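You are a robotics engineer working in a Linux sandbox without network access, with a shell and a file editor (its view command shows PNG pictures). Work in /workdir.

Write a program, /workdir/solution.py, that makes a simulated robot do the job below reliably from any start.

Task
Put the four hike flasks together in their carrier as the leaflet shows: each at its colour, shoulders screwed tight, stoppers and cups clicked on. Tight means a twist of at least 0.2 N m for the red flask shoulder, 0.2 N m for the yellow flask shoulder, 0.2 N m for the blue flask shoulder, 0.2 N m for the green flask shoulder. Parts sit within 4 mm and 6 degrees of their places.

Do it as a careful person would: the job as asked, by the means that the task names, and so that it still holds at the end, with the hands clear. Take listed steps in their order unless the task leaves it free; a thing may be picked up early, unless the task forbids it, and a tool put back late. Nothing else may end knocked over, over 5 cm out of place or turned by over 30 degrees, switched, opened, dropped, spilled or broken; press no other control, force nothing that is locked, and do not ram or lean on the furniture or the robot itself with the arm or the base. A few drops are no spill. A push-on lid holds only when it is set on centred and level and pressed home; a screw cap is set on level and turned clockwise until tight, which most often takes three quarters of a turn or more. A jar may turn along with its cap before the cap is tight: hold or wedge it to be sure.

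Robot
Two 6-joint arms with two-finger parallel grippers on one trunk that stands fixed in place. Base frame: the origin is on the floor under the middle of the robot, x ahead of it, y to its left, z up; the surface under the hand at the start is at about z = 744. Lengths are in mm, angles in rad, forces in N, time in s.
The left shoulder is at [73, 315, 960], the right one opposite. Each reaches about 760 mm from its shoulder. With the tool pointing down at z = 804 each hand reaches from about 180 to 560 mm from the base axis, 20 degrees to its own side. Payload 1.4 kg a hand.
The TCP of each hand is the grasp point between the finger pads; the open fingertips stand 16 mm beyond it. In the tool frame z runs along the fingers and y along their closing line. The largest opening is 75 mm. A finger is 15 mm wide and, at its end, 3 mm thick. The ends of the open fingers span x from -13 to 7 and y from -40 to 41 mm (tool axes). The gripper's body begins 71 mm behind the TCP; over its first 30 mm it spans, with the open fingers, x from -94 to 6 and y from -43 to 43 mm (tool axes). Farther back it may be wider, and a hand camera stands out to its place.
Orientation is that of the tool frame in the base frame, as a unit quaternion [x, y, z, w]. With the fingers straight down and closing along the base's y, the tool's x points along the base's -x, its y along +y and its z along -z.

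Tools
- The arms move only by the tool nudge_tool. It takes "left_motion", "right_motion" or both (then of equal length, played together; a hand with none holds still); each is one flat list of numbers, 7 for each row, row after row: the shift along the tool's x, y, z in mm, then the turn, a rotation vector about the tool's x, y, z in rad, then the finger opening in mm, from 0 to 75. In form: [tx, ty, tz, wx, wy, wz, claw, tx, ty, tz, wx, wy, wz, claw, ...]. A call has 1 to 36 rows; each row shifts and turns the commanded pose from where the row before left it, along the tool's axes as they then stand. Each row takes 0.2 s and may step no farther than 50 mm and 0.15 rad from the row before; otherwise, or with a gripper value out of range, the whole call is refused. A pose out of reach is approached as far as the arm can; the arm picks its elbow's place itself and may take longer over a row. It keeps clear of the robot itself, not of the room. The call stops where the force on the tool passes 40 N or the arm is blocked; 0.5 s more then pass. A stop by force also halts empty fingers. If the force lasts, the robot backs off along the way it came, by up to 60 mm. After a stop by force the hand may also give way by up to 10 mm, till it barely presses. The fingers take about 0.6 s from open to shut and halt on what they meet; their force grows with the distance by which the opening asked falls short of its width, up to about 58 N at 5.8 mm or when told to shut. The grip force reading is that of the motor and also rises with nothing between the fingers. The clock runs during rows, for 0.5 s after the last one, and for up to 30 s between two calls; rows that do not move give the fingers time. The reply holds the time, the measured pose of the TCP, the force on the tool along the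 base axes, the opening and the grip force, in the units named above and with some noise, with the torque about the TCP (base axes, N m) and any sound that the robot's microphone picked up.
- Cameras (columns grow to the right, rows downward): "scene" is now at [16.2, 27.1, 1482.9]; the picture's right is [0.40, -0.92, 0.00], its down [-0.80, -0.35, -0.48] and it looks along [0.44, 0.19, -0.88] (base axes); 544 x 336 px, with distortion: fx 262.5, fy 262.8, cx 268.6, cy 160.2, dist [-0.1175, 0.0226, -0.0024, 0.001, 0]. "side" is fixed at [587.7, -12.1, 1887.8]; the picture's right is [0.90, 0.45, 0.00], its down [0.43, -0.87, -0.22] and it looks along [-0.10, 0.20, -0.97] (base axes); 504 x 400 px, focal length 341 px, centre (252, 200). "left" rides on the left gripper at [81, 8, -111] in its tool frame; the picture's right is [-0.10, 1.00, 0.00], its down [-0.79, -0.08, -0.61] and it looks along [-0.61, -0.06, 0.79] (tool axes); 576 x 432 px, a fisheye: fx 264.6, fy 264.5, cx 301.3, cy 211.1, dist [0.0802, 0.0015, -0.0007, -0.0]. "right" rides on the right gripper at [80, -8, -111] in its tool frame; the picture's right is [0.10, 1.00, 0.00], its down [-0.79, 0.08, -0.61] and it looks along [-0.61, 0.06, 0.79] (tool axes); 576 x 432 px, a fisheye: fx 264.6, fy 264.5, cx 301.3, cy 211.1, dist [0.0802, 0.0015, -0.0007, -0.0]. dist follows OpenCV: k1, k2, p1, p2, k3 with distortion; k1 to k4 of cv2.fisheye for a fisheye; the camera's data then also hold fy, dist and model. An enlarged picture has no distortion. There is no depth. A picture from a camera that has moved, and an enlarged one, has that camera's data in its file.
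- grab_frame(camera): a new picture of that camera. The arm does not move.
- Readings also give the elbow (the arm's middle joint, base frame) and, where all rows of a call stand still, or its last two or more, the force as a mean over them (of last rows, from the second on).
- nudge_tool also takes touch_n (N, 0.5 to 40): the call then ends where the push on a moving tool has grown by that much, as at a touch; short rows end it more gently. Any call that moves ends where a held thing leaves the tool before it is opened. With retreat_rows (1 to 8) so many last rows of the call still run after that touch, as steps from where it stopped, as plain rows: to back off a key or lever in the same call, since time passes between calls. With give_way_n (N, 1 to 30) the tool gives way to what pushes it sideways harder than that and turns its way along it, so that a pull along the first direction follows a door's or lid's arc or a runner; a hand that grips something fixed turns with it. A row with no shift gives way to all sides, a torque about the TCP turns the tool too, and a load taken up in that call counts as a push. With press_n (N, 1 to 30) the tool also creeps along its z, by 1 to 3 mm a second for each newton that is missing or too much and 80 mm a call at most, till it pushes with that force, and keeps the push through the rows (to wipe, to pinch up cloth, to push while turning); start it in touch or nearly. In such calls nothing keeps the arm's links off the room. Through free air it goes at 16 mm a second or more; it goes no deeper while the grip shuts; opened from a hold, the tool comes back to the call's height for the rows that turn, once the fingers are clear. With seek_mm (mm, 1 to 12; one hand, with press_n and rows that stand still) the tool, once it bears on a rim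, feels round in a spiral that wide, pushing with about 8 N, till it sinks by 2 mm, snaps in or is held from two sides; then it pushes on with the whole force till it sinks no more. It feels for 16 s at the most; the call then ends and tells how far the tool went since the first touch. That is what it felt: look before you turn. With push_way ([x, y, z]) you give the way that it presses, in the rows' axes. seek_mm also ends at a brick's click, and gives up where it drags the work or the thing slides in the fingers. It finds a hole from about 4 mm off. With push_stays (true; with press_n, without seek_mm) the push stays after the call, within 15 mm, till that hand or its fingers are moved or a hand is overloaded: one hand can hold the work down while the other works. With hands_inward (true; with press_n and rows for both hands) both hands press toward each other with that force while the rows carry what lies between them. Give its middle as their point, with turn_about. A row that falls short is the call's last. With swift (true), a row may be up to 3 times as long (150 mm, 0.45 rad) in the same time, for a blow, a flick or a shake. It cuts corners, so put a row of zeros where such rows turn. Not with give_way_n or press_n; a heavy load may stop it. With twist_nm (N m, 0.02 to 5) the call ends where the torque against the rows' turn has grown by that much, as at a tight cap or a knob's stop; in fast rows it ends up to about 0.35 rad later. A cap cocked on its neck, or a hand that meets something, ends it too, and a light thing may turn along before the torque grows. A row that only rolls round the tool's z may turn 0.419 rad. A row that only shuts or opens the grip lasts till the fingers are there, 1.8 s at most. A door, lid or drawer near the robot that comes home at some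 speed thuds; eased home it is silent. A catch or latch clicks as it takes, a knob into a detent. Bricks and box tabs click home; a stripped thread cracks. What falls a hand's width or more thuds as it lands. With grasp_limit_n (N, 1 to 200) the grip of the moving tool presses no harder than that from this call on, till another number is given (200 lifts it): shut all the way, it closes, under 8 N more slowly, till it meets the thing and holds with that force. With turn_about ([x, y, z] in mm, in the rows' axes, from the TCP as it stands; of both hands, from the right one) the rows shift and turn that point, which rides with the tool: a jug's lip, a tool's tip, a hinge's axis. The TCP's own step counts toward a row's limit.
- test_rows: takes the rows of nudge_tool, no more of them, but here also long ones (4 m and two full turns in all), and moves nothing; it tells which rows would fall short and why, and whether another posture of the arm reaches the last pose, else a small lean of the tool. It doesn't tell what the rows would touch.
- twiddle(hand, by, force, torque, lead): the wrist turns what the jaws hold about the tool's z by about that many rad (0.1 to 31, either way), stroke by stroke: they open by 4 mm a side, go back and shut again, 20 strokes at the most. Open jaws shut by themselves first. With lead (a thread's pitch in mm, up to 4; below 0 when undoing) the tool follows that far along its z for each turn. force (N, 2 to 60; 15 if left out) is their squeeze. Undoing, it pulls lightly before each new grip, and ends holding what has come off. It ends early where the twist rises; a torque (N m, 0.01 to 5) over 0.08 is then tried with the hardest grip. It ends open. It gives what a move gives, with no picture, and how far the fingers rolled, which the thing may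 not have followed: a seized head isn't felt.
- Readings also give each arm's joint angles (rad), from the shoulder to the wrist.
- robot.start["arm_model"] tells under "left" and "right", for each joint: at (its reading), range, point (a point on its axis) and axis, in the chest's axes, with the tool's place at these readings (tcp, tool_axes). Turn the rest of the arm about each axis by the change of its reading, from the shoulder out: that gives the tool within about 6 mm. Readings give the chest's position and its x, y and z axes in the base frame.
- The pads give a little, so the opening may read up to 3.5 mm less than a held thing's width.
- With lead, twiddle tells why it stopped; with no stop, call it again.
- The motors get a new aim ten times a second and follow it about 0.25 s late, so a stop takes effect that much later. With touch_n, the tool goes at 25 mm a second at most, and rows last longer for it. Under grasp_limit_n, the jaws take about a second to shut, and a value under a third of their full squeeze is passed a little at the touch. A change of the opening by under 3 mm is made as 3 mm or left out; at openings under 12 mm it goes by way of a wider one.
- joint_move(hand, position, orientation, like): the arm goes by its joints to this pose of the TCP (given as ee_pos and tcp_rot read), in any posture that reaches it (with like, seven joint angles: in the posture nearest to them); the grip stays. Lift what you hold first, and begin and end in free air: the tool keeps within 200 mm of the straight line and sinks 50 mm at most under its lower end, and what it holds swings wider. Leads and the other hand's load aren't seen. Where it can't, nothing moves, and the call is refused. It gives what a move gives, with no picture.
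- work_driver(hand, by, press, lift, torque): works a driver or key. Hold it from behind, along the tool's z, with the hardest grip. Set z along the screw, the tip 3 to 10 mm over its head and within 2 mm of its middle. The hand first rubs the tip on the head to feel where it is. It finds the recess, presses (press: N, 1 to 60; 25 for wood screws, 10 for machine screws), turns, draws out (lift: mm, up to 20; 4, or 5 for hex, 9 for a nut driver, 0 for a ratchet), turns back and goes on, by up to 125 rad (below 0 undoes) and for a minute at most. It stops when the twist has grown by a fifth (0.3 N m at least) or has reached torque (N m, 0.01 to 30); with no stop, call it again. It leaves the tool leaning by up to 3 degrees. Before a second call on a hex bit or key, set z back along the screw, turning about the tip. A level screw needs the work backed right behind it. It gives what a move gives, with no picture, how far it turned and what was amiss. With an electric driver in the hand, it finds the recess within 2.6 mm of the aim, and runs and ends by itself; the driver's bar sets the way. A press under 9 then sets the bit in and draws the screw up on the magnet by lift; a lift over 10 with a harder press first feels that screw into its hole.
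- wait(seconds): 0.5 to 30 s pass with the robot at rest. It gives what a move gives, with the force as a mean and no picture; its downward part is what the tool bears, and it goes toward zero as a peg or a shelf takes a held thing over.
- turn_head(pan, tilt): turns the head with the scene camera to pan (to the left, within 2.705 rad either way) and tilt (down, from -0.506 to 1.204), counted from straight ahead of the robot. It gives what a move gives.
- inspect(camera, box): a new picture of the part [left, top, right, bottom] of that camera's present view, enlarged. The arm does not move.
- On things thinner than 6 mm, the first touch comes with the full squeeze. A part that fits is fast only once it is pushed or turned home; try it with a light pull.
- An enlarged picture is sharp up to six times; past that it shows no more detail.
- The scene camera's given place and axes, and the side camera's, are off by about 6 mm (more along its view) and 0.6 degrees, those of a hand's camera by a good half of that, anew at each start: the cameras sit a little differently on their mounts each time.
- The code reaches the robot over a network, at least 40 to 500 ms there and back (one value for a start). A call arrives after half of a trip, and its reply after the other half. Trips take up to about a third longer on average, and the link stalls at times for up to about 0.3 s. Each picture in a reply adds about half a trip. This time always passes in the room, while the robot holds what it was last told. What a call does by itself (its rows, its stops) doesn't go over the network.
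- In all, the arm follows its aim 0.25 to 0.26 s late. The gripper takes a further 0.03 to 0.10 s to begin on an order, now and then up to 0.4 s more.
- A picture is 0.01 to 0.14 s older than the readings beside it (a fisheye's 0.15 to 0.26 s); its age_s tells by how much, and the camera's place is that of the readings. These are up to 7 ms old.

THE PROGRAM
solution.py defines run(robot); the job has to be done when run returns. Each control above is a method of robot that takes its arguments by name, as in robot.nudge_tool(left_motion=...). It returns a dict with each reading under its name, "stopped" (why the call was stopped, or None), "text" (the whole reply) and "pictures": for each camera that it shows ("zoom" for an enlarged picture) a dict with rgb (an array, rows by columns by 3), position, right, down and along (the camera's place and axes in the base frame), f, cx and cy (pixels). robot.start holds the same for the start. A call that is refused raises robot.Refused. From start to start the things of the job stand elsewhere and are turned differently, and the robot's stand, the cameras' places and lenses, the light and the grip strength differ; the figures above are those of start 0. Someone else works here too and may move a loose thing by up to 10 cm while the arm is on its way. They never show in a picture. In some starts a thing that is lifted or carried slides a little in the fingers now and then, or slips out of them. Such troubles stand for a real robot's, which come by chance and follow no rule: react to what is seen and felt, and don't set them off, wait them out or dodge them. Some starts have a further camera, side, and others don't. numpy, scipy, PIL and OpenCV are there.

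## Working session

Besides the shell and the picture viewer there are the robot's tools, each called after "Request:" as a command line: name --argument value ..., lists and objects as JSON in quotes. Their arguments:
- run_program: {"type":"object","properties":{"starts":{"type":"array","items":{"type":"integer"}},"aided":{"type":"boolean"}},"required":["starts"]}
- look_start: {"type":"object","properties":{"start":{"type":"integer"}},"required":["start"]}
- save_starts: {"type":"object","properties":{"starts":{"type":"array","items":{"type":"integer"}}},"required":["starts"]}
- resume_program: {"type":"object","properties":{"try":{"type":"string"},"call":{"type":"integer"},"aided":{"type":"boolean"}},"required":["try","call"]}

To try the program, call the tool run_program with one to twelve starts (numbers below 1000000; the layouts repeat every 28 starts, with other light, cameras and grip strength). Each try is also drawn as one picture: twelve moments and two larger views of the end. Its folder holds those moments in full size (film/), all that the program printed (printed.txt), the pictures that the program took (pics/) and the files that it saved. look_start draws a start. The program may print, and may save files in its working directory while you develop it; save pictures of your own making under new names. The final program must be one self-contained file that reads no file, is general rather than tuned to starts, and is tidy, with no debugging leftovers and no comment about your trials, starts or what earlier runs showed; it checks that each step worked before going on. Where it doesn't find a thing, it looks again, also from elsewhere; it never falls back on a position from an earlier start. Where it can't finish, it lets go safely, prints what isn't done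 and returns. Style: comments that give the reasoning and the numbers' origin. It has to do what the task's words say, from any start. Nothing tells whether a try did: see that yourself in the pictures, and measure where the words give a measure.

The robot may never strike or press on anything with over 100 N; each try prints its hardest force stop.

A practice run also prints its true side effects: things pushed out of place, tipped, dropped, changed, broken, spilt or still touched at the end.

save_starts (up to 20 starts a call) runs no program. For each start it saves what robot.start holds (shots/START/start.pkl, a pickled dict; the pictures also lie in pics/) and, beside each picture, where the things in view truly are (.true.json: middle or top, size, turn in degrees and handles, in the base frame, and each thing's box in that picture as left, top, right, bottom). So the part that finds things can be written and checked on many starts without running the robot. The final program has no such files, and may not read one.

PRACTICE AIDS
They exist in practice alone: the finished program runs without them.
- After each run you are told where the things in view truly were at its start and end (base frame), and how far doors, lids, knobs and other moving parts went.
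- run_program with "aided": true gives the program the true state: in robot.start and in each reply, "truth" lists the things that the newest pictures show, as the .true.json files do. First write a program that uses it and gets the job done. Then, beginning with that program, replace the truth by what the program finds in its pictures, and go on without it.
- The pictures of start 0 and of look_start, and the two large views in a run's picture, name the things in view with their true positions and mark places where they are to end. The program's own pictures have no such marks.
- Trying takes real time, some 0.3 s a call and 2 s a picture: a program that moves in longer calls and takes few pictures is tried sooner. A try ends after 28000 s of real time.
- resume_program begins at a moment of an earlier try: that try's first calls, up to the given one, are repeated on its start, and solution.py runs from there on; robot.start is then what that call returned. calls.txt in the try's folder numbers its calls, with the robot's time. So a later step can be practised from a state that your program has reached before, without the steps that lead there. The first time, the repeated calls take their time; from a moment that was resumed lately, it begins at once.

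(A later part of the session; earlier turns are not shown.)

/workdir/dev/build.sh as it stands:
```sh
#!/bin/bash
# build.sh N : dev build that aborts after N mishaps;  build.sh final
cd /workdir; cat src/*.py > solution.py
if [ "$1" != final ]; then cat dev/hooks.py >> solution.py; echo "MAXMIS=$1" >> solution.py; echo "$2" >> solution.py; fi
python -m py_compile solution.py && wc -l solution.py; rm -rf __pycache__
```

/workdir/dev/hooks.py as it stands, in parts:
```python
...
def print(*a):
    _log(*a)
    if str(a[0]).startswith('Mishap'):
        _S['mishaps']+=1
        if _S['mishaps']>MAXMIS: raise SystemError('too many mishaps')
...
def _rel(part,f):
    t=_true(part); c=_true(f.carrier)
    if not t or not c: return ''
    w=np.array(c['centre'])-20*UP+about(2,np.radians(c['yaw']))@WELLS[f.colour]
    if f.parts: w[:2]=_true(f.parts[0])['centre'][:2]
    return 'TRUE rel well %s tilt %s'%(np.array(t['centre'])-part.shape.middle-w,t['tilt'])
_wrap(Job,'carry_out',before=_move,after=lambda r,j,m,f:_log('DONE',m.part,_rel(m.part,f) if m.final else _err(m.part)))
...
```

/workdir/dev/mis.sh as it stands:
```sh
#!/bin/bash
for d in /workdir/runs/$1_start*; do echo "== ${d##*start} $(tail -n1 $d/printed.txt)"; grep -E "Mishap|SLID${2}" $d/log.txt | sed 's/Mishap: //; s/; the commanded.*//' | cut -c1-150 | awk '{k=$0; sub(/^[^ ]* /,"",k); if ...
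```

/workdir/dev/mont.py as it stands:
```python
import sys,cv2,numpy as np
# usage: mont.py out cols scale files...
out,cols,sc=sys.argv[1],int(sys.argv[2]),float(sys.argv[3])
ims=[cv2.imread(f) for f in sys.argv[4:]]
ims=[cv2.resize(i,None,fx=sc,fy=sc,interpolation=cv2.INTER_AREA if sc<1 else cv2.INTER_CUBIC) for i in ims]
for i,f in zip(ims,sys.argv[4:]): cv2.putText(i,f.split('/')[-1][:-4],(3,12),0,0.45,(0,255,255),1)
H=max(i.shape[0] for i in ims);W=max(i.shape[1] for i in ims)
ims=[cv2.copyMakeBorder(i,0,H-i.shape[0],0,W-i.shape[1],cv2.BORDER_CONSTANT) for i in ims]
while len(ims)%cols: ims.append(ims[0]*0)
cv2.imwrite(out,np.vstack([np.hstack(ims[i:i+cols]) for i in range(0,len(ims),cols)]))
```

Request:
run_program --starts '[1,13]' --aided true

```text
start 1: the program ran to its end; ended at 476 s after 172 calls; force stops 0; side effects: none; picture: runs/034_start1/film.png
truly, at the start (base frame, mm): flask carrier middle [565.0, 193.0, 752.0], turned -86.0 degrees; red flask case middle [468.0, 427.0, 794.0], turned -49.0 degrees; flask liner middle [649.0, -17.0, 805.0], turned -17.0 degrees; yellow flask case middle [592.0, 478.0, 794.0], turned -169.0 degrees; flask liner middle [512.0, -311.0, 805.0], turned -67.0 degrees; blue flask case middle [442.0, 631.0, 794.0], turned 83.0 degrees; flask liner middle [679.0, -133.0, 805.0], turned -70.0 degrees; green flask case middle [672.0, 293.0, 794.0], turned 161.0 degrees; flask liner middle [540.0, -53.0, 805.0], turned -32.0 degrees; red flask shoulder middle [319.0, 510.0, 752.0], turned -36.0 degrees; flask stopper middle [559.0, 399.0, 747.0], turned 124.0 degrees; red flask cup middle [552.0, -221.0, 755.0], turned -83.0 degrees; yellow flask shoulder middle [391.0, 196.0, 752.0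], turned 16.0 degrees; flask stopper middle [469.0, 248.0, 747.0], turned -86.0 degrees; yellow flask cup middle [433.0, -103.0, 755.0], turned 42.0 degrees; blue flask shoulder middle [426.0, 517.0, 752.0], turned -166.0 degrees
truly, at the end (base frame, mm): flask carrier middle [565.0, 193.0, 752.0], turned -86.0 degrees; red flask case middle [567.0, 313.0, 801.0], turned -62.0 degrees; flask liner middle [649.0, -17.0, 805.0], turned -17.0 degrees; yellow flask case middle [572.0, 234.0, 801.0], turned 109.0 degrees; flask liner middle [512.0, -311.0, 805.0], turned -67.0 degrees; blue flask case middle [577.0, 153.0, 801.0], turned 26.0 degrees; flask liner middle [679.0, -133.0, 805.0], turned -70.0 degrees; green flask case middle [583.0, 74.0, 801.0], turned 98.0 degrees; flask liner middle [540.0, -53.0, 805.0], turned -32.0 degrees; red flask shoulder middle [319.0, 510.0, 752.0], turned -36.0 degrees; flask stopper middle [559.0, 399.0, 747.0], turned 124.0 degrees; red flask cup middle [552.0, -221.0, 755.0], turned -83.0 degrees; yellow flask shoulder middle [391.0, 196.0, 752.0], turned 16.0 degrees; flask stopper middle [469.0, 248.0, 747.0], turned -86.0 degrees; yellow flask cup middle [433.0, -103.0, 755.0], turned 42.0 degrees; blue flask shoulder middle [426.0, 517.0, 752.0], turned -166.0 degrees
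enough
[1, 1, 1, 1] mishaps 0 real 551

start 13: the program ran to its end; ended at 422 s after 171 calls; force stops 0; side effects: none; picture: runs/034_start13/film.png
truly, at the start (base frame, mm): flask carrier middle [559.0, 249.0, 755.0], turned 100.0 degrees; red flask case middle [481.0, 648.0, 798.0], turned 83.0 degrees; flask liner middle [590.0, -17.0, 808.0], turned -83.0 degrees; yellow flask case middle [432.0, 508.0, 798.0], turned -86.0 degrees; flask liner middle [523.0, 8.0, 808.0], turned -170.0 degrees; blue flask case middle [654.0, 709.0, 798.0], turned 53.0 degrees; flask liner middle [575.0, -240.0, 808.0], turned 28.0 degrees; green flask case middle [374.0, 714.0, 798.0], turned 161.0 degrees; flask liner middle [579.0, -145.0, 808.0], turned 167.0 degrees; red flask shoulder middle [328.0, 520.0, 755.0], turned -54.0 degrees; flask stopper middle [381.0, 386.0, 750.0], turned -125.0 degrees; red flask cup middle [489.0, -148.0, 759.0], turned 86.0 degrees; yellow flask shoulder middle [306.0, 319.0, 755.0], turned 77.0 degrees; flask stopper middle [394.0, 277.0, 750.0], turned -155.0 degrees; yellow flask cup middle [398.0, -45.0, 759.0], turned 125.0 degrees; blue flask shoulder middle [306.0, 620.0, 755.0], turned -99.0 degrees
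truly, at the end (base frame, mm): flask carrier middle [559.0, 249.0, 755.0], turned 100.0 degrees; red flask case middle [569.0, 129.0, 805.0], turned -10.0 degrees; flask liner middle [590.0, -17.0, 808.0], turned -83.0 degrees; yellow flask case middle [555.0, 208.0, 805.0], turned -121.0 degrees; flask liner middle [523.0, 8.0, 808.0], turned -170.0 degrees; blue flask case middle [541.0, 288.0, 805.0], turned -47.0 degrees; flask liner middle [575.0, -240.0, 808.0], turned 28.0 degrees; green flask case middle [528.0, 365.0, 805.0], turned 114.0 degrees; flask liner middle [579.0, -145.0, 808.0], turned 167.0 degrees; red flask shoulder middle [328.0, 520.0, 755.0], turned -54.0 degrees; flask stopper middle [381.0, 386.0, 750.0], turned -125.0 degrees; red flask cup middle [489.0, -148.0, 759.0], turned 86.0 degrees; yellow flask shoulder middle [306.0, 319.0, 755.0], turned 77.0 degrees; flask stopper middle [394.0, 277.0, 750.0], turned -155.0 degrees; yellow flask cup middle [398.0, -45.0, 759.0], turned 125.0 degrees; blue flask shoulder middle [306.0, 620.0, 755.0], turned -99.0 degrees
enough
[1, 1, 1, 1] mishaps 0 real 497
```

```bash
cd /workdir && dev/build.sh 12 "upto('liner'); drops(case=.45,liner=.5)"
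```

```text
2005 solution.py
```

Request:
run_program --starts '[0,2,3,4,5,6,8,9,10,12]' --aided true

```text
start 0: the program ran to its end; ended at 1413 s after 488 calls; force stops 0; side effects: none; picture: runs/035_start0/film.png
truly, at the start (base frame, mm): flask carrier middle [492.0, 189.0, 764.0], turned -88.0 degrees; red flask case middle [518.0, 518.0, 807.0], turned 1.0 degrees; flask liner middle [502.0, -258.0, 817.0], turned 17.0 degrees; yellow flask case middle [533.0, 414.0, 807.0], turned 107.0 degrees; flask liner middle [607.0, 141.0, 817.0], turned 63.0 degrees; blue flask case middle [328.0, 557.0, 807.0], turned -89.0 degrees; flask liner middle [491.0, -172.0, 817.0], turned -16.0 degrees; green flask case middle [625.0, 663.0, 807.0], turned 148.0 degrees; flask liner middle [509.0, -71.0, 817.0], turned -71.0 degrees; red flask shoulder middle [311.0, 469.0, 764.0], turned -5.0 degrees; flask stopper middle [426.0, 406.0, 759.0], turned 69.0 degrees; red flask cup middle [332.0, -217.0, 768.0], turned -93.0 degrees; yellow flask shoulder middle [275.0, 269.0, 764.0], turned 17.0 degrees; flask stopper middle [365.0, 265.0, 759.0], turned -75.0 degrees; yellow flask cup middle [307.0, -98.0, 768.0], turned 30.0 degrees; blue flask shoulder middle [236.0, 580.0, 764.0], turned -11.0 degrees
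truly, at the end (base frame, mm): flask carrier middle [492.0, 189.0, 764.0], turned -88.0 degrees; red flask case middle [499.0, 309.0, 814.0], turned -157.0 degrees; flask liner middle [502.0, -258.0, 817.0], turned 17.0 degrees; yellow flask case middle [500.0, 229.0, 814.0], turned -130.0 degrees; flask liner middle [607.0, 141.0, 817.0], turned 63.0 degrees; blue flask case middle [504.0, 149.0, 814.0], turned -34.0 degrees; flask liner middle [491.0, -172.0, 817.0], turned -16.0 degrees; green flask case middle [423.0, 575.0, 775.0], turned 101.0 degrees; flask liner middle [509.0, -71.0, 817.0], turned -71.0 degrees; red flask shoulder middle [180.0, 501.0, 764.0], turned -17.0 degrees; flask stopper middle [389.0, 422.0, 760.0], turned -80.0 degrees; red flask cup middle [332.0, -217.0, 768.0], turned -93.0 degrees; yellow flask shoulder middle [275.0, 269.0, 764.0], turned 17.0 degrees; flask stopper middle [365.0, 265.0, 759.0], turned -75.0 degrees; yellow flask cup middle [307.0, -98.0, 768.0], turned 30.0 degrees; blue flask shoulder middle [236.0, 580.0, 764.0], turned -11.0 degrees
[1, 1, 1, 0] mishaps 12 real 2149

start 2: the program ran to its end; ended at 1353 s after 394 calls; force stops 0; side effects: none; picture: runs/035_start2/film.png
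truly, at the start (base frame, mm): flask carrier middle [557.0, 217.0, 767.0], turned -95.0 degrees; red flask case middle [529.0, 473.0, 809.0], turned -173.0 degrees; flask liner middle [434.0, -285.0, 820.0], turned 62.0 degrees; yellow flask case middle [689.0, 380.0, 809.0], turned -173.0 degrees; flask liner middle [675.0, -194.0, 820.0], turned -131.0 degrees; blue flask case middle [722.0, 535.0, 809.0], turned -7.0 degrees; flask liner middle [678.0, -102.0, 820.0], turned -148.0 degrees; green flask case middle [509.0, 587.0, 809.0], turned -143.0 degrees; flask liner middle [680.0, 57.0, 820.0], turned -153.0 degrees; red flask shoulder middle [383.0, 551.0, 767.0], turned -107.0 degrees; flask stopper middle [462.0, 351.0, 762.0], turned -102.0 degrees; red flask cup middle [328.0, -98.0, 770.0], turned 106.0 degrees; yellow flask shoulder middle [360.0, 300.0, 767.0], turned 146.0 degrees; flask stopper middle [448.0, 298.0, 762.0], turned -74.0 degrees; yellow flask cup middle [456.0, -39.0, 770.0], turned -129.0 degrees; blue flask shoulder middle [528.0, 726.0, 767.0], turned 138.0 degrees
truly, at the end (base frame, mm): flask carrier middle [557.0, 217.0, 767.0], turned -95.0 degrees; red flask case middle [578.0, 336.0, 816.0], turned 85.0 degrees; flask liner middle [434.0, -285.0, 820.0], turned 62.0 degrees; yellow flask case middle [572.0, 256.0, 816.0], turned 172.0 degrees; flask liner middle [675.0, -194.0, 820.0], turned -131.0 degrees; blue flask case middle [564.0, 177.0, 816.0], turned 5.0 degrees; flask liner middle [678.0, -102.0, 820.0], turned -148.0 degrees; green flask case middle [443.0, 249.0, 794.0], turned -123.0 degrees; flask liner middle [680.0, 57.0, 820.0], turned -153.0 degrees; red flask shoulder middle [383.0, 554.0,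 767.0], turned -106.0 degrees; flask stopper middle [462.0, 351.0, 762.0], turned -102.0 degrees; red flask cup middle [328.0, -98.0, 770.0], turned 106.0 degrees; yellow flask shoulder middle [360.0, 300.0, 767.0], turned 146.0 degrees; flask stopper middle [452.0, 306.0, 762.0], turned -70.0 degrees; yellow flask cup middle [456.0, -39.0, 770.0], turned -129.0 degrees; blue flask shoulder middle [528.0, 726.0, 767.0], turned 138.0 degrees
[1, 1, 1, 0] mishaps 10 real 2140

start 3: the program ran to its end; ended at 1102 s after 468 calls; force stops 0; side effects: none; picture: runs/035_start3/film.png
truly, at the start (base frame, mm): flask carrier middle [477.0, 232.0, 760.0], turned -96.0 degrees; red flask case middle [462.0, 704.0, 802.0], turned -84.0 degrees; flask liner middle [596.0, 123.0, 813.0], turned -50.0 degrees; yellow flask case middle [606.0, 231.0, 802.0], turned -140.0 degrees; flask liner middle [517.0, -139.0, 813.0], turned -43.0 degrees; blue flask case middle [449.0, 574.0, 802.0], turned 100.0 degrees; flask liner middle [445.0, -41.0, 813.0], turned 139.0 degrees; green flask case middle [511.0, 452.0, 802.0], turned -122.0 degrees; flask liner middle [468.0, -243.0, 813.0], turned -54.0 degrees; red flask shoulder middle [354.0, 490.0, 760.0], turned -99.0 degrees; flask stopper middle [389.0, 333.0, 755.0], turned -89.0 degrees; red flask cup middle [295.0, -231.0, 763.0], turned 0.0 degrees; yellow flask shoulder middle [315.0, 302.0, 760.0], turned -166.0 degrees; flask stopper middle [307.0, 223.0, 755.0], turned -75.0 degrees; yellow flask cup middle [358.0, -88.0, 763.0], turned -93.0 degrees; blue flask shoulder middle [352.0, 588.0, 760.0], turned 4.0 degrees
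truly, at the end (base frame, mm): flask carrier middle [477.0, 231.0, 760.0], turned -96.0 degrees; red flask case middle [499.0, 349.0, 809.0], turned -60.0 degrees; flask liner middle [605.0, 121.0, 813.0], turned -44.0 degrees; yellow flask case middle [492.0, 269.0, 809.0], turned -112.0 degrees; flask liner middle [517.0, -139.0, 813.0], turned -43.0 degrees; blue flask case middle [484.0, 190.0, 809.0], turned 104.0 degrees; flask liner middle [445.0, -41.0, 813.0], turned 139.0 degrees; green flask case middle [553.0, 129.0, 770.0], turned 175.0 degrees; flask liner middle [468.0, -243.0, 813.0], turned -54.0 degrees; red flask shoulder middle [340.0, 501.0, 760.0], turned -108.0 degrees; flask stopper middle [389.0, 333.0, 755.0], turned -89.0 degrees; red flask cup middle [295.0, -231.0, 763.0], turned 0.0 degrees; yellow flask shoulder middle [315.0, 302.0, 760.0], turned -166.0 degrees; flask stopper middle [307.0, 223.0, 755.0], turned -75.0 degrees; yellow flask cup middle [358.0, -88.0, 763.0], turned -93.0 degrees; blue flask shoulder middle [352.0, 588.0, 760.0], turned 4.0 degrees
too many mishaps
[1, 1, 1, 0] mishaps 13 real 1774

start 4: the program ran to its end; ended at 432 s after 218 calls; force stops 0; side effects: none; picture: runs/035_start4/film.png
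truly, at the start (base frame, mm): flask carrier middle [538.0, 193.0, 765.0], turned -95.0 degrees; red flask case middle [391.0, 705.0, 807.0], turned 124.0 degrees; flask liner middle [633.0, 28.0, 818.0], turned 144.0 degrees; yellow flask case middle [656.0, 300.0, 807.0], turned 67.0 degrees; flask liner middle [493.0, -166.0, 818.0], turned 94.0 degrees; blue flask case middle [628.0, 645.0, 807.0], turned -108.0 degrees; flask liner middle [636.0, 120.0, 818.0], turned 32.0 degrees; green flask case middle [563.0, 456.0, 807.0], turned -93.0 degrees; flask liner middle [395.0, -84.0, 818.0], turned 83.0 degrees; red flask shoulder middle [365.0, 477.0, 765.0], turned -72.0 degrees; flask stopper middle [440.0, 288.0, 760.0], turned -71.0 degrees; red flask cup middle [321.0, -175.0, 768.0], turned -92.0 degrees; yellow flask shoulder middle [337.0, 241.0, 765.0], turned -77.0 degrees; flask stopper middle [449.0, 221.0, 760.0], turned 24.0 degrees; yellow flask cup middle [301.0, -82.0, 768.0], turned -65.0 degrees; blue flask shoulder middle [517.0, 599.0, 765.0], turned -112.0 degrees
truly, at the end (base frame, mm): flask carrier middle [538.0, 193.0, 765.0], turned -95.0 degrees; red flask case middle [558.0, 311.0, 814.0], turned 76.0 degrees; flask liner middle [633.0, 28.0, 818.0], turned 144.0 degrees; yellow flask case middle [551.0, 235.0, 816.0], turned 92.0 degrees; flask liner middle [493.0, -166.0, 818.0], turned 94.0 degrees; blue flask case middle [551.0, 166.0, 832.0], turned -130.0 degrees; flask liner middle [636.0, 120.0, 818.0], turned 32.0 degrees; green flask case middle [536.0, 73.0, 814.0], turned -131.0 degrees; flask liner middle [395.0, -84.0, 818.0], turned 83.0 degrees; red flask shoulder middle [365.0, 477.0, 765.0], turned -72.0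 degrees; flask stopper middle [440.0, 288.0, 760.0], turned -71.0 degrees; red flask cup middle [321.0, -175.0, 768.0], turned -92.0 degrees; yellow flask shoulder middle [337.0, 241.0, 765.0], turned -77.0 degrees; flask stopper middle [449.0, 221.0, 760.0], turned 24.0 degrees; yellow flask cup middle [301.0, -82.0, 768.0], turned -65.0 degrees; blue flask shoulder middle [517.0, 599.0, 765.0], turned -112.0 degrees
[1, 1, 0, 1] mishaps 7 real 940

start 5: the program ran to its end; ended at 641 s after 214 calls; force stops 0; side effects: none; picture: runs/035_start5/film.png
truly, at the start (base frame, mm): flask carrier middle [587.0, 303.0, 759.0], turned 72.0 degrees; red flask case middle [470.0, 572.0, 801.0], turned -8.0 degrees; flask liner middle [516.0, -152.0, 812.0], turned 174.0 degrees; yellow flask case middle [614.0, 540.0, 801.0], turned -147.0 degrees; flask liner middle [477.0, 7.0, 812.0], turned -3.0 degrees; blue flask case middle [568.0, 652.0, 801.0], turned 88.0 degrees; flask liner middle [444.0, -76.0, 812.0], turned -176.0 degrees; green flask case middle [527.0, 790.0, 801.0], turned -39.0 degrees; flask liner middle [697.0, -3.0, 812.0], turned 15.0 degrees; red flask shoulder middle [356.0, 546.0, 759.0], turned -27.0 degrees; flask stopper middle [437.0, 368.0, 754.0], turned -90.0 degrees; red flask cup middle [388.0, -162.0, 762.0], turned -114.0 degrees; yellow flask shoulder middle [366.0, 314.0, 759.0], turned 102.0 degrees; flask stopper middle [434.0, 311.0, 754.0], turned -81.0 degrees; yellow flask cup middle [358.0, -5.0, 762.0], turned -57.0 degrees; blue flask shoulder middle [373.0, 679.0, 759.0], turned -126.0 degrees
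truly, at the end (base frame, mm): flask carrier middle [587.0, 303.0, 759.0], turned 72.0 degrees; red flask case middle [701.0, 186.0, 769.0], turned 97.0 degrees; flask liner middle [516.0, -152.0, 812.0], turned 174.0 degrees; yellow flask case middle [997.0, 561.0, 769.0], turned -173.0 degrees; flask liner middle [477.0, 7.0, 812.0], turned -3.0 degrees; blue flask case middle [568.0, 652.0, 801.0], turned 88.0 degrees; flask liner middle [444.0, -76.0, 812.0], turned -176.0 degrees; green flask case middle [527.0, 790.0, 801.0], turned -39.0 degrees; flask liner middle [697.0, -3.0, 812.0], turned 15.0 degrees; red flask shoulder middle [356.0, 546.0, 759.0], turned -27.0 degrees; flask stopper middle [437.0, 368.0, 754.0], turned -90.0 degrees; red flask cup middle [388.0, -162.0, 762.0], turned -114.0 degrees; yellow flask shoulder middle [366.0, 314.0, 759.0], turned 102.0 degrees; flask stopper middle [434.0, 311.0, 754.0], turned -81.0 degrees; yellow flask cup middle [358.0, -5.0, 762.0], turned -57.0 degrees; blue flask shoulder middle [373.0, 679.0, 759.0], turned -126.0 degrees
[0, 0, 0, 0] mishaps 7 real 1278

start 6: the program ran to its end; ended at 816 s after 328 calls; force stops 0; side effects: none; picture: runs/035_start6/film.png
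truly, at the start (base frame, mm): flask carrier middle [584.0, 264.0, 755.0], turned -90.0 degrees; red flask case middle [419.0, 478.0, 798.0], turned -66.0 degrees; flask liner middle [658.0, -65.0, 808.0], turned 76.0 degrees; yellow flask case middle [529.0, 529.0, 798.0], turned -1.0 degrees; flask liner middle [490.0, -57.0, 808.0], turned 123.0 degrees; blue flask case middle [652.0, 573.0, 798.0], turned 136.0 degrees; flask liner middle [584.0, -149.0, 808.0], turned -18.0 degrees; green flask case middle [417.0, 634.0, 798.0], turned 94.0 degrees; flask liner middle [432.0, -164.0, 808.0], turned 97.0 degrees; red flask shoulder middle [326.0, 528.0, 755.0], turned 18.0 degrees; flask stopper middle [475.0, 361.0, 750.0], turned -76.0 degrees; red flask cup middle [330.0, -126.0, 759.0], turned -107.0 degrees; yellow flask shoulder middle [360.0, 333.0, 755.0], turned 159.0 degrees; flask stopper middle [485.0, 286.0, 750.0], turned 10.0 degrees; yellow flask cup middle [448.0, 33.0, 759.0], turned -69.0 degrees; blue flask shoulder middle [273.0, 669.0, 755.0], turned 143.0 degrees
truly, at the end (base frame, mm): flask carrier middle [584.0, 264.0, 755.0], turned -90.0 degrees; red flask case middle [593.0, 383.0, 805.0], turned -86.0 degrees; flask liner middle [594.0, 304.0, 820.0], turned 116.0 degrees; yellow flask case middle [594.0, 304.0, 805.0], turned 16.0 degrees; flask liner middle [593.0, 144.0, 820.0], turned 140.0 degrees; blue flask case middle [593.0, 225.0, 805.0], turned -37.0 degrees; flask liner middle [592.0, 383.0, 820.0], turned 46.0 degrees; green flask case middle [594.0, 144.0, 805.0], turned 32.0 degrees; flask liner middle [593.0, 225.0, 820.0], turned 127.0 degrees; red flask shoulder middle [326.0, 528.0, 755.0], turned 18.0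 degrees; flask stopper middle [475.0, 361.0, 750.0], turned -76.0 degrees; red flask cup middle [330.0, -126.0, 759.0], turned -107.0 degrees; yellow flask shoulder middle [360.0, 333.0, 755.0], turned 159.0 degrees; flask stopper middle [485.0, 286.0, 750.0], turned 10.0 degrees; yellow flask cup middle [448.0, 33.0, 759.0], turned -69.0 degrees; blue flask shoulder middle [273.0, 669.0, 755.0], turned 143.0 degrees
enough
[2, 2, 2, 2] mishaps 1 real 1406

start 8: the program ran to its end; ended at 759 s after 267 calls; force stops 0; side effects: flask case blue on the floor; picture: runs/035_start8/film.png
truly, at the start (base frame, mm): flask carrier middle [501.0, 144.0, 766.0], turned -94.0 degrees; red flask case middle [562.0, 397.0, 809.0], turned -58.0 degrees; flask liner middle [625.0, -232.0, 819.0], turned 104.0 degrees; yellow flask case middle [518.0, 546.0, 809.0], turned -94.0 degrees; flask liner middle [546.0, -152.0, 819.0], turned -131.0 degrees; blue flask case middle [678.0, 410.0, 809.0], turned -76.0 degrees; flask liner middle [614.0, 17.0, 819.0], turned 12.0 degrees; green flask case middle [622.0, 238.0, 809.0], turned 134.0 degrees; flask liner middle [510.0, -293.0, 819.0], turned 37.0 degrees; red flask shoulder middle [339.0, 423.0, 766.0], turned 148.0 degrees; flask stopper middle [411.0, 280.0, 761.0], turned -109.0 degrees; red flask cup middle [369.0, -252.0, 770.0], turned -55.0 degrees; yellow flask shoulder middle [298.0, 198.0, 766.0], turned -112.0 degrees; flask stopper middle [397.0, 214.0, 761.0], turned -81.0 degrees; yellow flask cup middle [436.0, -123.0, 770.0], turned 75.0 degrees; blue flask shoulder middle [359.0, 618.0, 766.0], turned -50.0 degrees
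truly, at the end (base frame, mm): flask carrier middle [501.0, 144.0, 766.0], turned -94.0 degrees; red flask case middle [520.0, 264.0, 816.0], turned -63.0 degrees; flask liner middle [625.0, -232.0, 819.0], turned 104.0 degrees; yellow flask case middle [514.0, 183.0, 816.0], turned 162.0 degrees; flask liner middle [546.0, -152.0, 819.0], turned -131.0 degrees; blue flask case middle [254.0, 1216.0, 36.0], turned 147.0 degrees; flask liner middle [614.0, 17.0, 819.0], turned 12.0 degrees; green flask case middle [501.0, 24.0, 816.0], turned 96.0 degrees; flask liner middle [510.0, -293.0, 819.0], turned 37.0 degrees; red flask shoulder middle [339.0, 423.0, 766.0], turned 148.0 degrees; flask stopper middle [411.0, 280.0, 761.0], turned -109.0 degrees; red flask cup middle [369.0, -252.0, 770.0], turned -55.0 degrees; yellow flask shoulder middle [298.0, 198.0, 766.0], turned -112.0 degrees; flask stopper middle [397.0, 214.0, 761.0], turned -81.0 degrees; yellow flask cup middle [436.0, -123.0, 770.0], turned 75.0 degrees; blue flask shoulder middle [359.0, 618.0, 766.0], turned -50.0 degrees
[1, 1, 0, 1] mishaps 7 real 1588

start 9: the program ran to its end; ended at 990 s after 408 calls; force stops 0; side effects: none; picture: runs/035_start9/film.png
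truly, at the start (base frame, mm): flask carrier middle [557.0, 277.0, 769.0], turned -87.0 degrees; red flask case middle [474.0, 515.0, 811.0], turned -17.0 degrees; flask liner middle [543.0, -13.0, 822.0], turned -114.0 degrees; yellow flask case middle [672.0, 317.0, 811.0], turned 98.0 degrees; flask liner middle [518.0, -193.0, 822.0], turned 14.0 degrees; blue flask case middle [602.0, 789.0, 811.0], turned -73.0 degrees; flask liner middle [595.0, -107.0, 822.0], turned 30.0 degrees; green flask case middle [658.0, 586.0, 811.0], turned 176.0 degrees; flask liner middle [697.0, -11.0, 822.0], turned -17.0 degrees; red flask shoulder middle [375.0, 554.0, 769.0], turned -103.0 degrees; flask stopper middle [437.0, 421.0, 764.0], turned -81.0 degrees; red flask cup middle [407.0, -104.0, 772.0], turned -101.0 degrees; yellow flask shoulder middle [331.0, 359.0, 769.0], turned 3.0 degrees; flask stopper middle [424.0, 347.0, 764.0], turned -94.0 degrees; yellow flask cup middle [421.0, -16.0, 772.0], turned -79.0 degrees; blue flask shoulder middle [314.0, 661.0, 769.0], turned -97.0 degrees
truly, at the end (base frame, mm): flask carrier middle [557.0, 277.0, 769.0], turned -87.0 degrees; red flask case middle [560.0, 397.0, 818.0], turned -33.0 degrees; flask liner middle [574.0, 159.0, 834.0], turned -96.0 degrees; yellow flask case middle [564.0, 318.0, 818.0], turned 136.0 degrees; flask liner middle [438.0, 213.0, 788.0], turned 121.0 degrees; blue flask case middle [570.0, 238.0, 818.0], turned -110.0 degrees; flask liner middle [569.0, 239.0, 834.0], turned 53.0 degrees; green flask case middle [573.0, 159.0, 818.0], turned 135.0 degrees; flask liner middle [654.0, 379.0, 771.0], turned -20.0 degrees; red flask shoulder middle [375.0, 554.0, 769.0], turned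 -103.0 degrees; flask stopper middle [437.0, 421.0, 764.0], turned -81.0 degrees; red flask cup middle [407.0, -104.0, 772.0], turned -101.0 degrees; yellow flask shoulder middle [331.0, 359.0, 769.0], turned 3.0 degrees; flask stopper middle [424.0, 347.0, 764.0], turned -94.0 degrees; yellow flask cup middle [421.0, -16.0, 772.0], turned -79.0 degrees; blue flask shoulder middle [314.0, 661.0, 769.0], turned -97.0 degrees
[1, 1, 2, 2] mishaps 8 real 1590

start 10: the program ran to its end; ended at 1094 s after 370 calls; force stops 0; side effects: none; picture: runs/035_start10/film.png
truly, at the start (base frame, mm): flask carrier middle [594.0, 191.0, 757.0], turned -92.0 degrees; red flask case middle [597.0, 504.0, 799.0], turned -19.0 degrees; flask liner middle [713.0, 172.0, 810.0], turned -113.0 degrees; yellow flask case middle [560.0, 631.0, 799.0], turned 144.0 degrees; flask liner middle [579.0, -226.0, 810.0], turned 169.0 degrees; blue flask case middle [718.0, 463.0, 799.0], turned 92.0 degrees; flask liner middle [660.0, -89.0, 810.0], turned 38.0 degrees; green flask case middle [422.0, 658.0, 799.0], turned -140.0 degrees; flask liner middle [420.0, -118.0, 810.0], turned 100.0 degrees; red flask shoulder middle [368.0, 479.0, 757.0], turned -1.0 degrees; flask stopper middle [482.0, 323.0, 752.0], turned -99.0 degrees; red flask cup middle [487.0, -257.0, 760.0], turned -16.0 degrees; yellow flask shoulder middle [411.0, 258.0, 757.0], turned -75.0 degrees; flask stopper middle [454.0, 105.0, 752.0], turned -98.0 degrees; yellow flask cup middle [323.0, -77.0, 760.0], turned 10.0 degrees; blue flask shoulder middle [484.0, 525.0, 757.0], turned -95.0 degrees
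truly, at the end (base frame, mm): flask carrier middle [594.0, 191.0, 757.0], turned -92.0 degrees; red flask case middle [607.0, 310.0, 806.0], turned -45.0 degrees; flask liner middle [713.0, 172.0, 810.0], turned -113.0 degrees; yellow flask case middle [605.0, 230.0, 806.0], turned 146.0 degrees; flask liner middle [579.0, -226.0, 810.0], turned 169.0 degrees; blue flask case middle [572.0, 106.0, 806.0], turned -147.0 degrees; flask liner middle [660.0, -89.0, 810.0], turned 38.0 degrees; green flask case middle [457.0, 48.0, 766.0], turned 76.0 degrees; flask liner middle [420.0, -118.0, 810.0], turned 100.0 degrees; red flask shoulder middle [368.0, 479.0, 757.0], turned -1.0 degrees; flask stopper middle [482.0, 323.0, 752.0], turned -99.0 degrees; red flask cup middle [487.0, -257.0, 760.0], turned -16.0 degrees; yellow flask shoulder middle [411.0, 258.0, 757.0], turned -75.0 degrees; flask stopper middle [484.0, 232.0, 753.0], turned -22.0 degrees; yellow flask cup middle [323.0, -77.0, 760.0], turned 10.0 degrees; blue flask shoulder middle [484.0, 525.0, 757.0], turned -95.0 degrees
[1, 1, 0, 0] mishaps 12 real 1955

start 12: the program ran to its end; ended at 994 s after 418 calls; force stops 0; side effects: flask liner1 on the floor; picture: runs/035_start12/film.png
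truly, at the start (base frame, mm): flask carrier middle [558.0, 103.0, 761.0], turned -96.0 degrees; red flask case middle [488.0, 442.0, 804.0], turned 3.0 degrees; flask liner middle [534.0, -269.0, 814.0], turned 145.0 degrees; yellow flask case middle [686.0, 276.0, 804.0], turned 81.0 degrees; flask liner middle [685.0, -25.0, 814.0], turned 85.0 degrees; blue flask case middle [555.0, 546.0, 804.0], turned -102.0 degrees; flask liner middle [650.0, -222.0, 814.0], turned 166.0 degrees; green flask case middle [747.0, 523.0, 804.0], turned -150.0 degrees; flask liner middle [453.0, -117.0, 814.0], turned -3.0 degrees; red flask shoulder middle [389.0, 482.0, 761.0], turned -48.0 degrees; flask stopper middle [484.0, 291.0, 756.0], turned -93.0 degrees; red flask cup middle [354.0, -219.0, 765.0], turned -171.0 degrees; yellow flask shoulder middle [373.0, 216.0, 761.0], turned -63.0 degrees; flask stopper middle [478.0, 225.0, 756.0], turned -86.0 degrees; yellow flask cup middle [348.0, -113.0, 765.0], turned 87.0 degrees; blue flask shoulder middle [422.0, 579.0, 761.0], turned -100.0 degrees
truly, at the end (base frame, mm): flask carrier middle [558.0, 103.0, 761.0], turned -96.0 degrees; red flask case middle [580.0, 221.0, 811.0], turned -23.0 degrees; flask liner middle [381.0, -194.0, 764.0], turned 7.0 degrees; yellow flask case middle [572.0, 142.0, 811.0], turned 12.0 degrees; flask liner middle [565.0, -693.0, 24.0], turned -116.0 degrees; blue flask case middle [564.0, 63.0, 811.0], turned -159.0 degrees; flask liner middle [556.0, -18.0, 826.0], turned 136.0 degrees; green flask case middle [557.0, -17.0, 811.0], turned -161.0 degrees; flask liner middle [632.0, -451.0, 764.0], turned 116.0 degrees; red flask shoulder middle [389.0, 482.0, 761.0],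 turned -48.0 degrees; flask stopper middle [484.0, 291.0, 756.0], turned -93.0 degrees; red flask cup middle [332.0, -221.0, 765.0], turned -169.0 degrees; yellow flask shoulder middle [373.0, 216.0, 761.0], turned -63.0 degrees; flask stopper middle [478.0, 225.0, 756.0], turned -86.0 degrees; yellow flask cup middle [331.0, -106.0, 765.0], turned 77.0 degrees; blue flask shoulder middle [422.0, 579.0, 761.0], turned -100.0 degrees
[1, 1, 1, 2] mishaps 11 real 1770
```

```bash
cd /workdir && for s in 0 2 3 4 5 6 8 9 10 12; do echo "== $s"; grep -E "Mishap|FORCED| MOVE [a-z]|DONE" runs/035_start$s/log.txt | grep -v "dropped it" | sed 's/Mishap: //; s/; the commanded.*//; s/TRUE rel well//; s/ real [0-9]*//; s/none of the parts.*/NONE/' | cut -c1-95 | awk '{k=$0; sub(/^[^ ]* /,"",k); if(k==p){c++}else{if(c)print "   x" c; c=0; print}; p=k} END{if(c)print "   x" c}' | sed -n '/FORCED/,$p' | grep -v DONE; done
```

```text
== 0
57/139   FORCED DROP blue case [410.3 437.8 906.4]
73/157 MOVE yellow case -> yellow left tilt 0.5 cost 0.7
84/216   FORCED DROP yellow case [525.9 343.5 885. ]
100/236 MOVE red case -> red left tilt 0.5 cost 0.7
111/296   FORCED DROP red case [492.7 307.8 885.1]
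127/317 MOVE green case -> green left tilt 0.9 cost 3.9
138/373   FORCED DROP green case [596.  506.1 947.4]
154/393 MOVE yellow case -> [305.   65.  745.9] left tilt 0.8 cost 9.5
183/501 MOVE yellow case -> yellow left tilt 0.5 cost 0.6
210/576 MOVE blue case -> [336.3 415.7 775.2] left tilt 0.3 cost 10.5
233/660 MOVE blue case -> blue left tilt 0.5 cost 8.5
262/741 MOVE green case -> [395.  455.  745.2] left tilt 0.6 cost 6.2
270/789 the green case is no longer where it was.
284/804 MOVE red case -> [336.3 415.7 775. ] left tilt 0.3 cost 11.7
310/908 MOVE red case -> red left tilt 0.5 cost 8.8
337/981 MOVE green case -> [380.  455.  744.9] left tilt 0.6 cost 6.2
345/1006 the green case is no longer where it was.
359/1021 MOVE green case -> [380.  455.  744.8] left tilt 0.6 cost 6.2
366/1070 the green case is no longer where it was.
380/1085 MOVE green case -> [380.  455.  744.8] left tilt 0.6 cost 6.2
388/1136 the green case is no longer where it was.
402/1151 MOVE green case -> [380.  455.  744.8] left tilt 0.6 cost 6.2
410/1204 the green case is no longer where it was.
424/1219 MOVE green case -> [380.  455.  744.8] left tilt 0.6 cost 6.2
431/1267 the green case is no longer where it was.
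445/1282 MOVE green case -> [380.  455.  744.8] left tilt 0.6 cost 6.2
453/1333 the green case is no longer where it was.
467/1348 MOVE green case -> [380.  455.  744.8] left tilt 0.6 cost 6.2
474/1394 the green case is no longer where it was.
== 2
55/144   FORCED DROP red case [573.4 353.2 890.6]
71/165 MOVE green case -> green left tilt 0.6 cost 1.0
85/240   FORCED DROP green case [567.6 117.  884.9]
105/306 MOVE yellow case -> yellow left tilt 0.8 cost 2.7
133/403 MOVE green case -> green left tilt 0.5 cost 8.1
136/414 the green case is no longer where it was.
153/473 MOVE blue case -> blue left tilt 1.1 cost 8.9
197/624 MOVE red case -> [515. 560. 749.] left tilt 0.7 cost 8.0
220/693 MOVE red case -> red left tilt 0.6 cost 1.9
248/773 MOVE green case -> [365.  -10.  748.9] right tilt 0.7 cost 8.0
253/799 the green case is no longer where it was.
270/861 MOVE green case -> [545.  485.  749.1] left tilt 0.7 cost 8.6
275/900 the green case is no longer where it was.
292/954 MOVE green case -> [530.  485.  749.3] left tilt 0.7 cost 8.8
297/993 the green case is no longer where it was.
311/1011 MOVE green case -> [365.  -10.  749.5] left tilt 0.7 cost 9.8
314/1054 the green case is no longer where it was.
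331/1107 MOVE green case -> [530.  485.  749.7] left tilt 0.9 cost 8.8
336/1148 the green case is no longer where it was.
353/1201 MOVE green case -> [530.  485.  749.9] left tilt 0.4 cost 13.5
358/1239 the green case is no longer where it was.
375/1292 MOVE green case -> [530.  485.  750.1] left tilt 0.9 cost 8.7
380/1331 the green case is no longer where it was.
== 3
54/124   FORCED DROP blue case [457.2 428.6 976.4]
70/142 MOVE green case -> green left tilt 0.5 cost 0.6
83/205   FORCED DROP green case [485.9 140.4 876.6]
109/302 MOVE green case -> green left tilt 0.5 cost 0.6
115/338 the green case is no longer where it was.
130/353 MOVE yellow case -> yellow left tilt 0.5 cost 0.8
142/410   FORCED DROP yellow case [486.7 266.9 877.5]
158/430 MOVE yellow case -> yellow left tilt 0.5 cost 0.6
170/459 MOVE red case -> red left tilt 0.5 cost 1.6
198/527 MOVE blue case -> [470. 500. 741.] left tilt 0.5 cost 10.9
222/596 MOVE blue case -> blue left tilt 0.5 cost 1.2
244/658 the left arm does not get to [478. 187. 897.].
278/718 MOVE blue case -> blue left tilt 0.5 cost 1.2
299/776 the left arm does not get to [475. 185. 896.].
333/834 MOVE blue case -> blue left tilt 0.5 cost 1.3
354/895 the left arm does not get to [478. 192. 896.].
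382/939 MOVE blue case -> blue left tilt 0.4 cost 1.3
410/1014 MOVE green case -> [501.3 520.7 770.4] left tilt 0.9 cost 13.6
413/1041 the green case is no longer where it was.
428/1058 NONE
   x4
== 4
134/315   FORCED DROP blue case [542.8 152.8 918.8]
154/368 NONE
   x5
== 5
54/126   FORCED DROP red case [544.9 219.9 875.9]
71/146 MOVE yellow case -> yellow left tilt 0.7 cost 1.6
82/196   FORCED DROP yellow case [606.3 402.1 874. ]
101/246 MOVE yellow case -> yellow left tilt 0.5 cost 0.8
107/282 the yellow case is no longer where it was.
124/327 MOVE yellow case -> yellow left tilt 0.5 cost 0.8
129/361 the yellow case is no longer where it was.
146/411 MOVE yellow case -> yellow left tilt 0.5 cost 0.8
152/451 the yellow case is no longer where it was.
170/498 MOVE yellow case -> yellow left tilt 0.5 cost 0.8
176/537 the yellow case is no longer where it was.
193/586 MOVE yellow case -> yellow left tilt 0.5 cost 0.8
199/624 the yellow case is no longer where it was.
== 6
139/337   FORCED DROP blue case [591.8 222.8 947.4]
156/358 MOVE blue case -> [455.  200.  735.9] left tilt 0.6 cost 8.3
183/456 MOVE blue case -> blue left tilt 0.5 cost 2.1
209/521 MOVE liner -> green left tilt 0.7 cost 2.7
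239/592 MOVE liner -> blue left tilt 0.7 cost 2.6
266/660 MOVE liner -> red left tilt 1.0 cost 6.1
299/740 MOVE liner -> yellow left tilt 1.0 cost 7.4
== 8
132/337   FORCED DROP blue case [632.  278.7 924.2]
149/360 MOVE blue case -> [438.7 524.3 776.2] left tilt 1.1 cost 11.9
153/405 the blue case is no longer where it was.
168/424 MOVE blue case -> [486.3 430.7 776.3] left tilt 1.1 cost 12.0
172/469 the blue case is no longer where it was.
187/488 MOVE blue case -> [486.3 430.7 776.4] left tilt 1.1 cost 12.0
191/533 the blue case is no longer where it was.
206/552 MOVE blue case -> [486.3 430.7 776.5] left tilt 0.9 cost 11.9
210/597 the blue case is no longer where it was.
225/616 MOVE blue case -> [317.4 515.  776.6] left tilt 0.7 cost 12.0
233/673 the blue case is no longer where it was.
248/692 MOVE blue case -> [317.4 515.  776.7] left tilt 0.7 cost 12.0
252/736 the blue case is no longer where it was.
== 9
144/346   FORCED DROP blue case [480.6 700.8 834.1]
160/364 MOVE blue case -> blue left tilt 0.9 cost 6.0
184/449 MOVE liner -> green left tilt 0.7 cost 2.9
217/526 MOVE liner -> blue left tilt 1.0 cost 6.2
254/624 MOVE liner -> red left tilt 1.0 cost 6.1
269/665   FORCED DROP liner [ 529.5  313.4 1090.6]
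285/685 MOVE liner -> red left tilt 1.1 cost 8.7
302/767   FORCED DROP liner [606.3 351.5 982.4]
318/787 MOVE liner -> [493.6  -7.  767.9] left tilt 0.8 cost 14.1
321/827 the liner is no longer where it was.
338/879 MOVE liner -> red left tilt 0.7 cost 2.9
343/896 the liner is no longer where it was.
357/909 MOVE liner -> red left tilt 0.7 cost 2.9
360/922 the liner is no longer where it was.
374/936 MOVE liner -> red left tilt 0.7 cost 2.9
377/948 the liner is no longer where it was.
391/962 MOVE liner -> red left tilt 0.7 cost 2.9
394/974 the liner is no longer where it was.
== 10
88/206   FORCED DROP green case [550.8  91.2 956.6]
105/228 MOVE green case -> green left tilt 0.6 cost 1.1
109/264 the green case is no longer where it was.
124/280 MOVE green case -> green left tilt 0.6 cost 1.1
128/314 the green case is no longer where it was.
143/330 MOVE green case -> green left tilt 0.6 cost 1.1
147/367 the green case is no longer where it was.
162/383 MOVE green case -> green left tilt 0.6 cost 1.1
166/417 the green case is no longer where it was.
181/433 MOVE yellow case -> yellow left tilt 0.6 cost 2.1
209/534 MOVE blue case -> blue left tilt 0.9 cost 5.0
221/563   FORCED DROP blue case [592.2 146.  955.8]
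241/623 MOVE blue case -> [545.  605.  740.9] left tilt 0.2 cost 8.6
246/662 the blue case is no longer where it was.
263/708 MOVE blue case -> [545.  455.  741.3] left tilt 0.4 cost 7.7
268/746 the blue case is no longer where it was.
285/793 MOVE blue case -> [545.  455.  741.7] left tilt 0.4 cost 7.6
290/829 the blue case is no longer where it was.
307/874 MOVE blue case -> [545. 455. 742.] left tilt 0.4 cost 7.6
312/911 the blue case is no longer where it was.
329/956 MOVE blue case -> [545.  455.  742.3] left tilt 0.4 cost 7.8
334/996 the blue case is no longer where it was.
351/1040 MOVE blue case -> [545.  455.  742.5] left tilt 0.4 cost 7.6
356/1079 the blue case is no longer where it was.
== 12
202/486   FORCED DROP liner [555.1 -21.3 984.7]
218/504 MOVE liner -> green right tilt 0.8 cost 2.7
230/560   FORCED DROP liner [555.2 -18.8 986.4]
252/637 MOVE liner -> green right tilt 0.8 cost 2.8
263/678   FORCED DROP liner [554.2 -22.5 974.7]
279/696 MOVE liner -> green right tilt 0.9 cost 4.6
292/756   FORCED DROP liner [641.4 -45.3 995.9]
308/773 MOVE liner -> green right tilt 0.6 cost 5.1
339/878 MOVE liner -> [ 493.6 -172.   761.7] left tilt 1.0 cost 18.3
344/920 the liner is no longer where it was.
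358/936 NONE
   x5
```

```bash
cd /workdir && sed -n '/^262\//,/^284\//p' runs/035_start0/log.txt | cut -c1-170; ls runs/035_start0/v02[6-8]*; python dev/mont.py /tmp/m.jpg 3 1 runs/035_start0/v026[3-9]*.jpg runs/035_start0/v0270.jpg runs/035_start0/v0345.jpg
```

```text
262/741   look 5/6 blue case est[502. 146. 815.] err[-2.4 -2.6  0.6] tilt 0.1/0
262/741 end [ 0.3 -0.3] 0.81
262/741 DONE blue case TRUE rel well [0.  0.  0.4] tilt 0
262/741 MOVE green case -> [395.  455.  745.2] left tilt 0.6 cost 6.2 real 1383
265/775   look 5/6 green case est[421. 573. 775.] err[-2.5 -2.4  0.1] tilt 90.0/90
267/783   settle x2 [0.4 0.8 1.8] [-3. -5. -4. -2. -1. -3.]
269/789   settle x1 [ 0.2 -0.1 -0.8] [-2. -6. -6.  3. -0. -1.]
270/789   look 3/6 green case est[420. 573. 775.] err[-2.5 -2.5  0.1] tilt 90.0/90
270/789 Mishap: the green case is no longer where it was.
284/804   look 20/21
runs/035_start0/v0262.jpg
runs/035_start0/v0265.jpg
runs/035_start0/v0270.jpg
runs/035_start0/v0284.jpg
runs/035_start0/v0288.jpg
```

View /tmp/m.jpg

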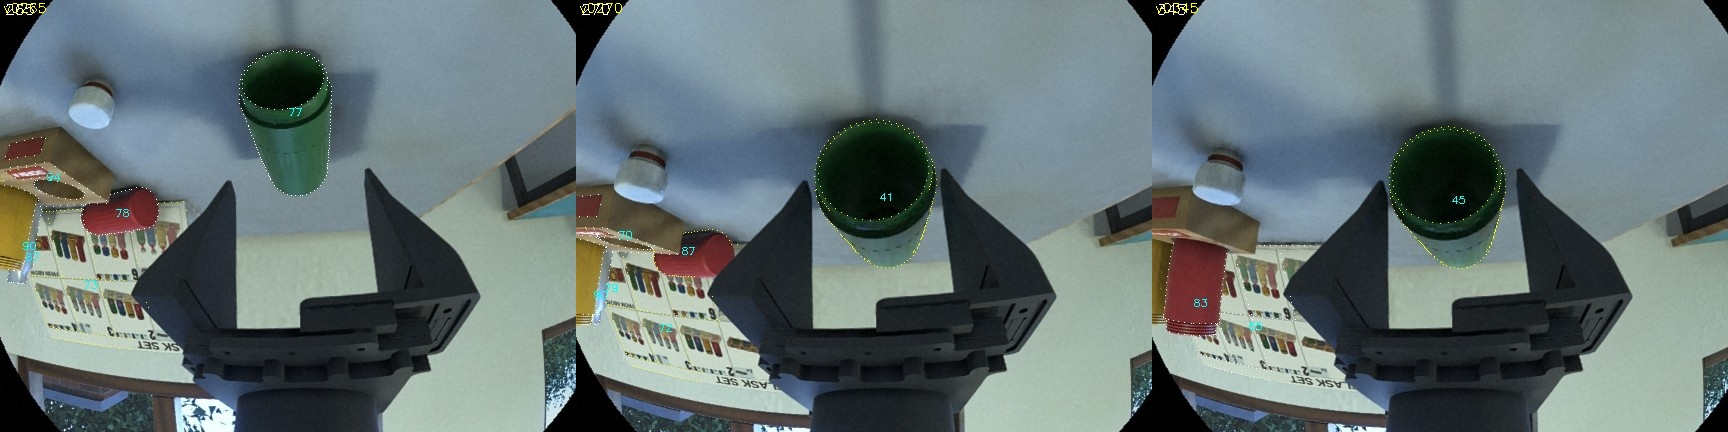

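```bash
cd /workdir && cat dev/mont.py; python - <<'E'
import cv2,numpy as np
L=[(0,284),(2,153),(3,428),(4,154),(5,101),(8,149)]
import glob
ims=[]
for s,n in L:
    fs=sorted(glob.glob(f'runs/035_start{s}/v*.jpg')); fs=[f for f in fs if int(f[-8:-4])<=n and cv2.imread(f).shape[1]>700]
    im=cv2.imread(fs[-1]); print(fs[-1],im.shape); h,w=im.shape[:2]; ims.append(im[int(h*.2):int(h*.75),int(w*.25):int(w*.8)])
ims=[cv2.resize(i,(960,560)) for i in ims]
cv2.imwrite('/tmp/m.jpg',np.vstack([np.hstack(ims[i:i+2]) for i in (0,2,4)]),[1,92])
E
```

```text
import sys,cv2,numpy as np
# usage: mont.py out cols scale files...
out,cols,sc=sys.argv[1],int(sys.argv[2]),float(sys.argv[3])
ims=[cv2.imread(f) for f in sys.argv[4:]]
ims=[cv2.resize(i,None,fx=sc,fy=sc,interpolation=cv2.INTER_AREA if sc<1 else cv2.INTER_CUBIC) for i in ims]
for i,f in zip(ims,sys.argv[4:]): cv2.putText(i,f.split('/')[-1][:-4],(3,12),0,0.45,(0,255,255),1)
H=max(i.shape[0] for i in ims);W=max(i.shape[1] for i in ims)
ims=[cv2.copyMakeBorder(i,0,H-i.shape[0],0,W-i.shape[1],cv2.BORDER_CONSTANT) for i in ims]
while len(ims)%cols: ims.append(ims[0]*0)
cv2.imwrite(out,np.vstack([np.hstack(ims[i:i+cols]) for i in range(0,len(ims),cols)]))
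runs/035_start0/v0284.jpg (967, 1591, 3)
runs/035_start2/v0150.jpg (981, 1615, 3)
runs/035_start3/v0428.jpg (967, 1590, 3)
runs/035_start4/v0151.jpg (979, 1612, 3)
runs/035_start5/v0098.jpg (964, 1586, 3)
runs/035_start8/v0149.jpg (967, 1590, 3)
```

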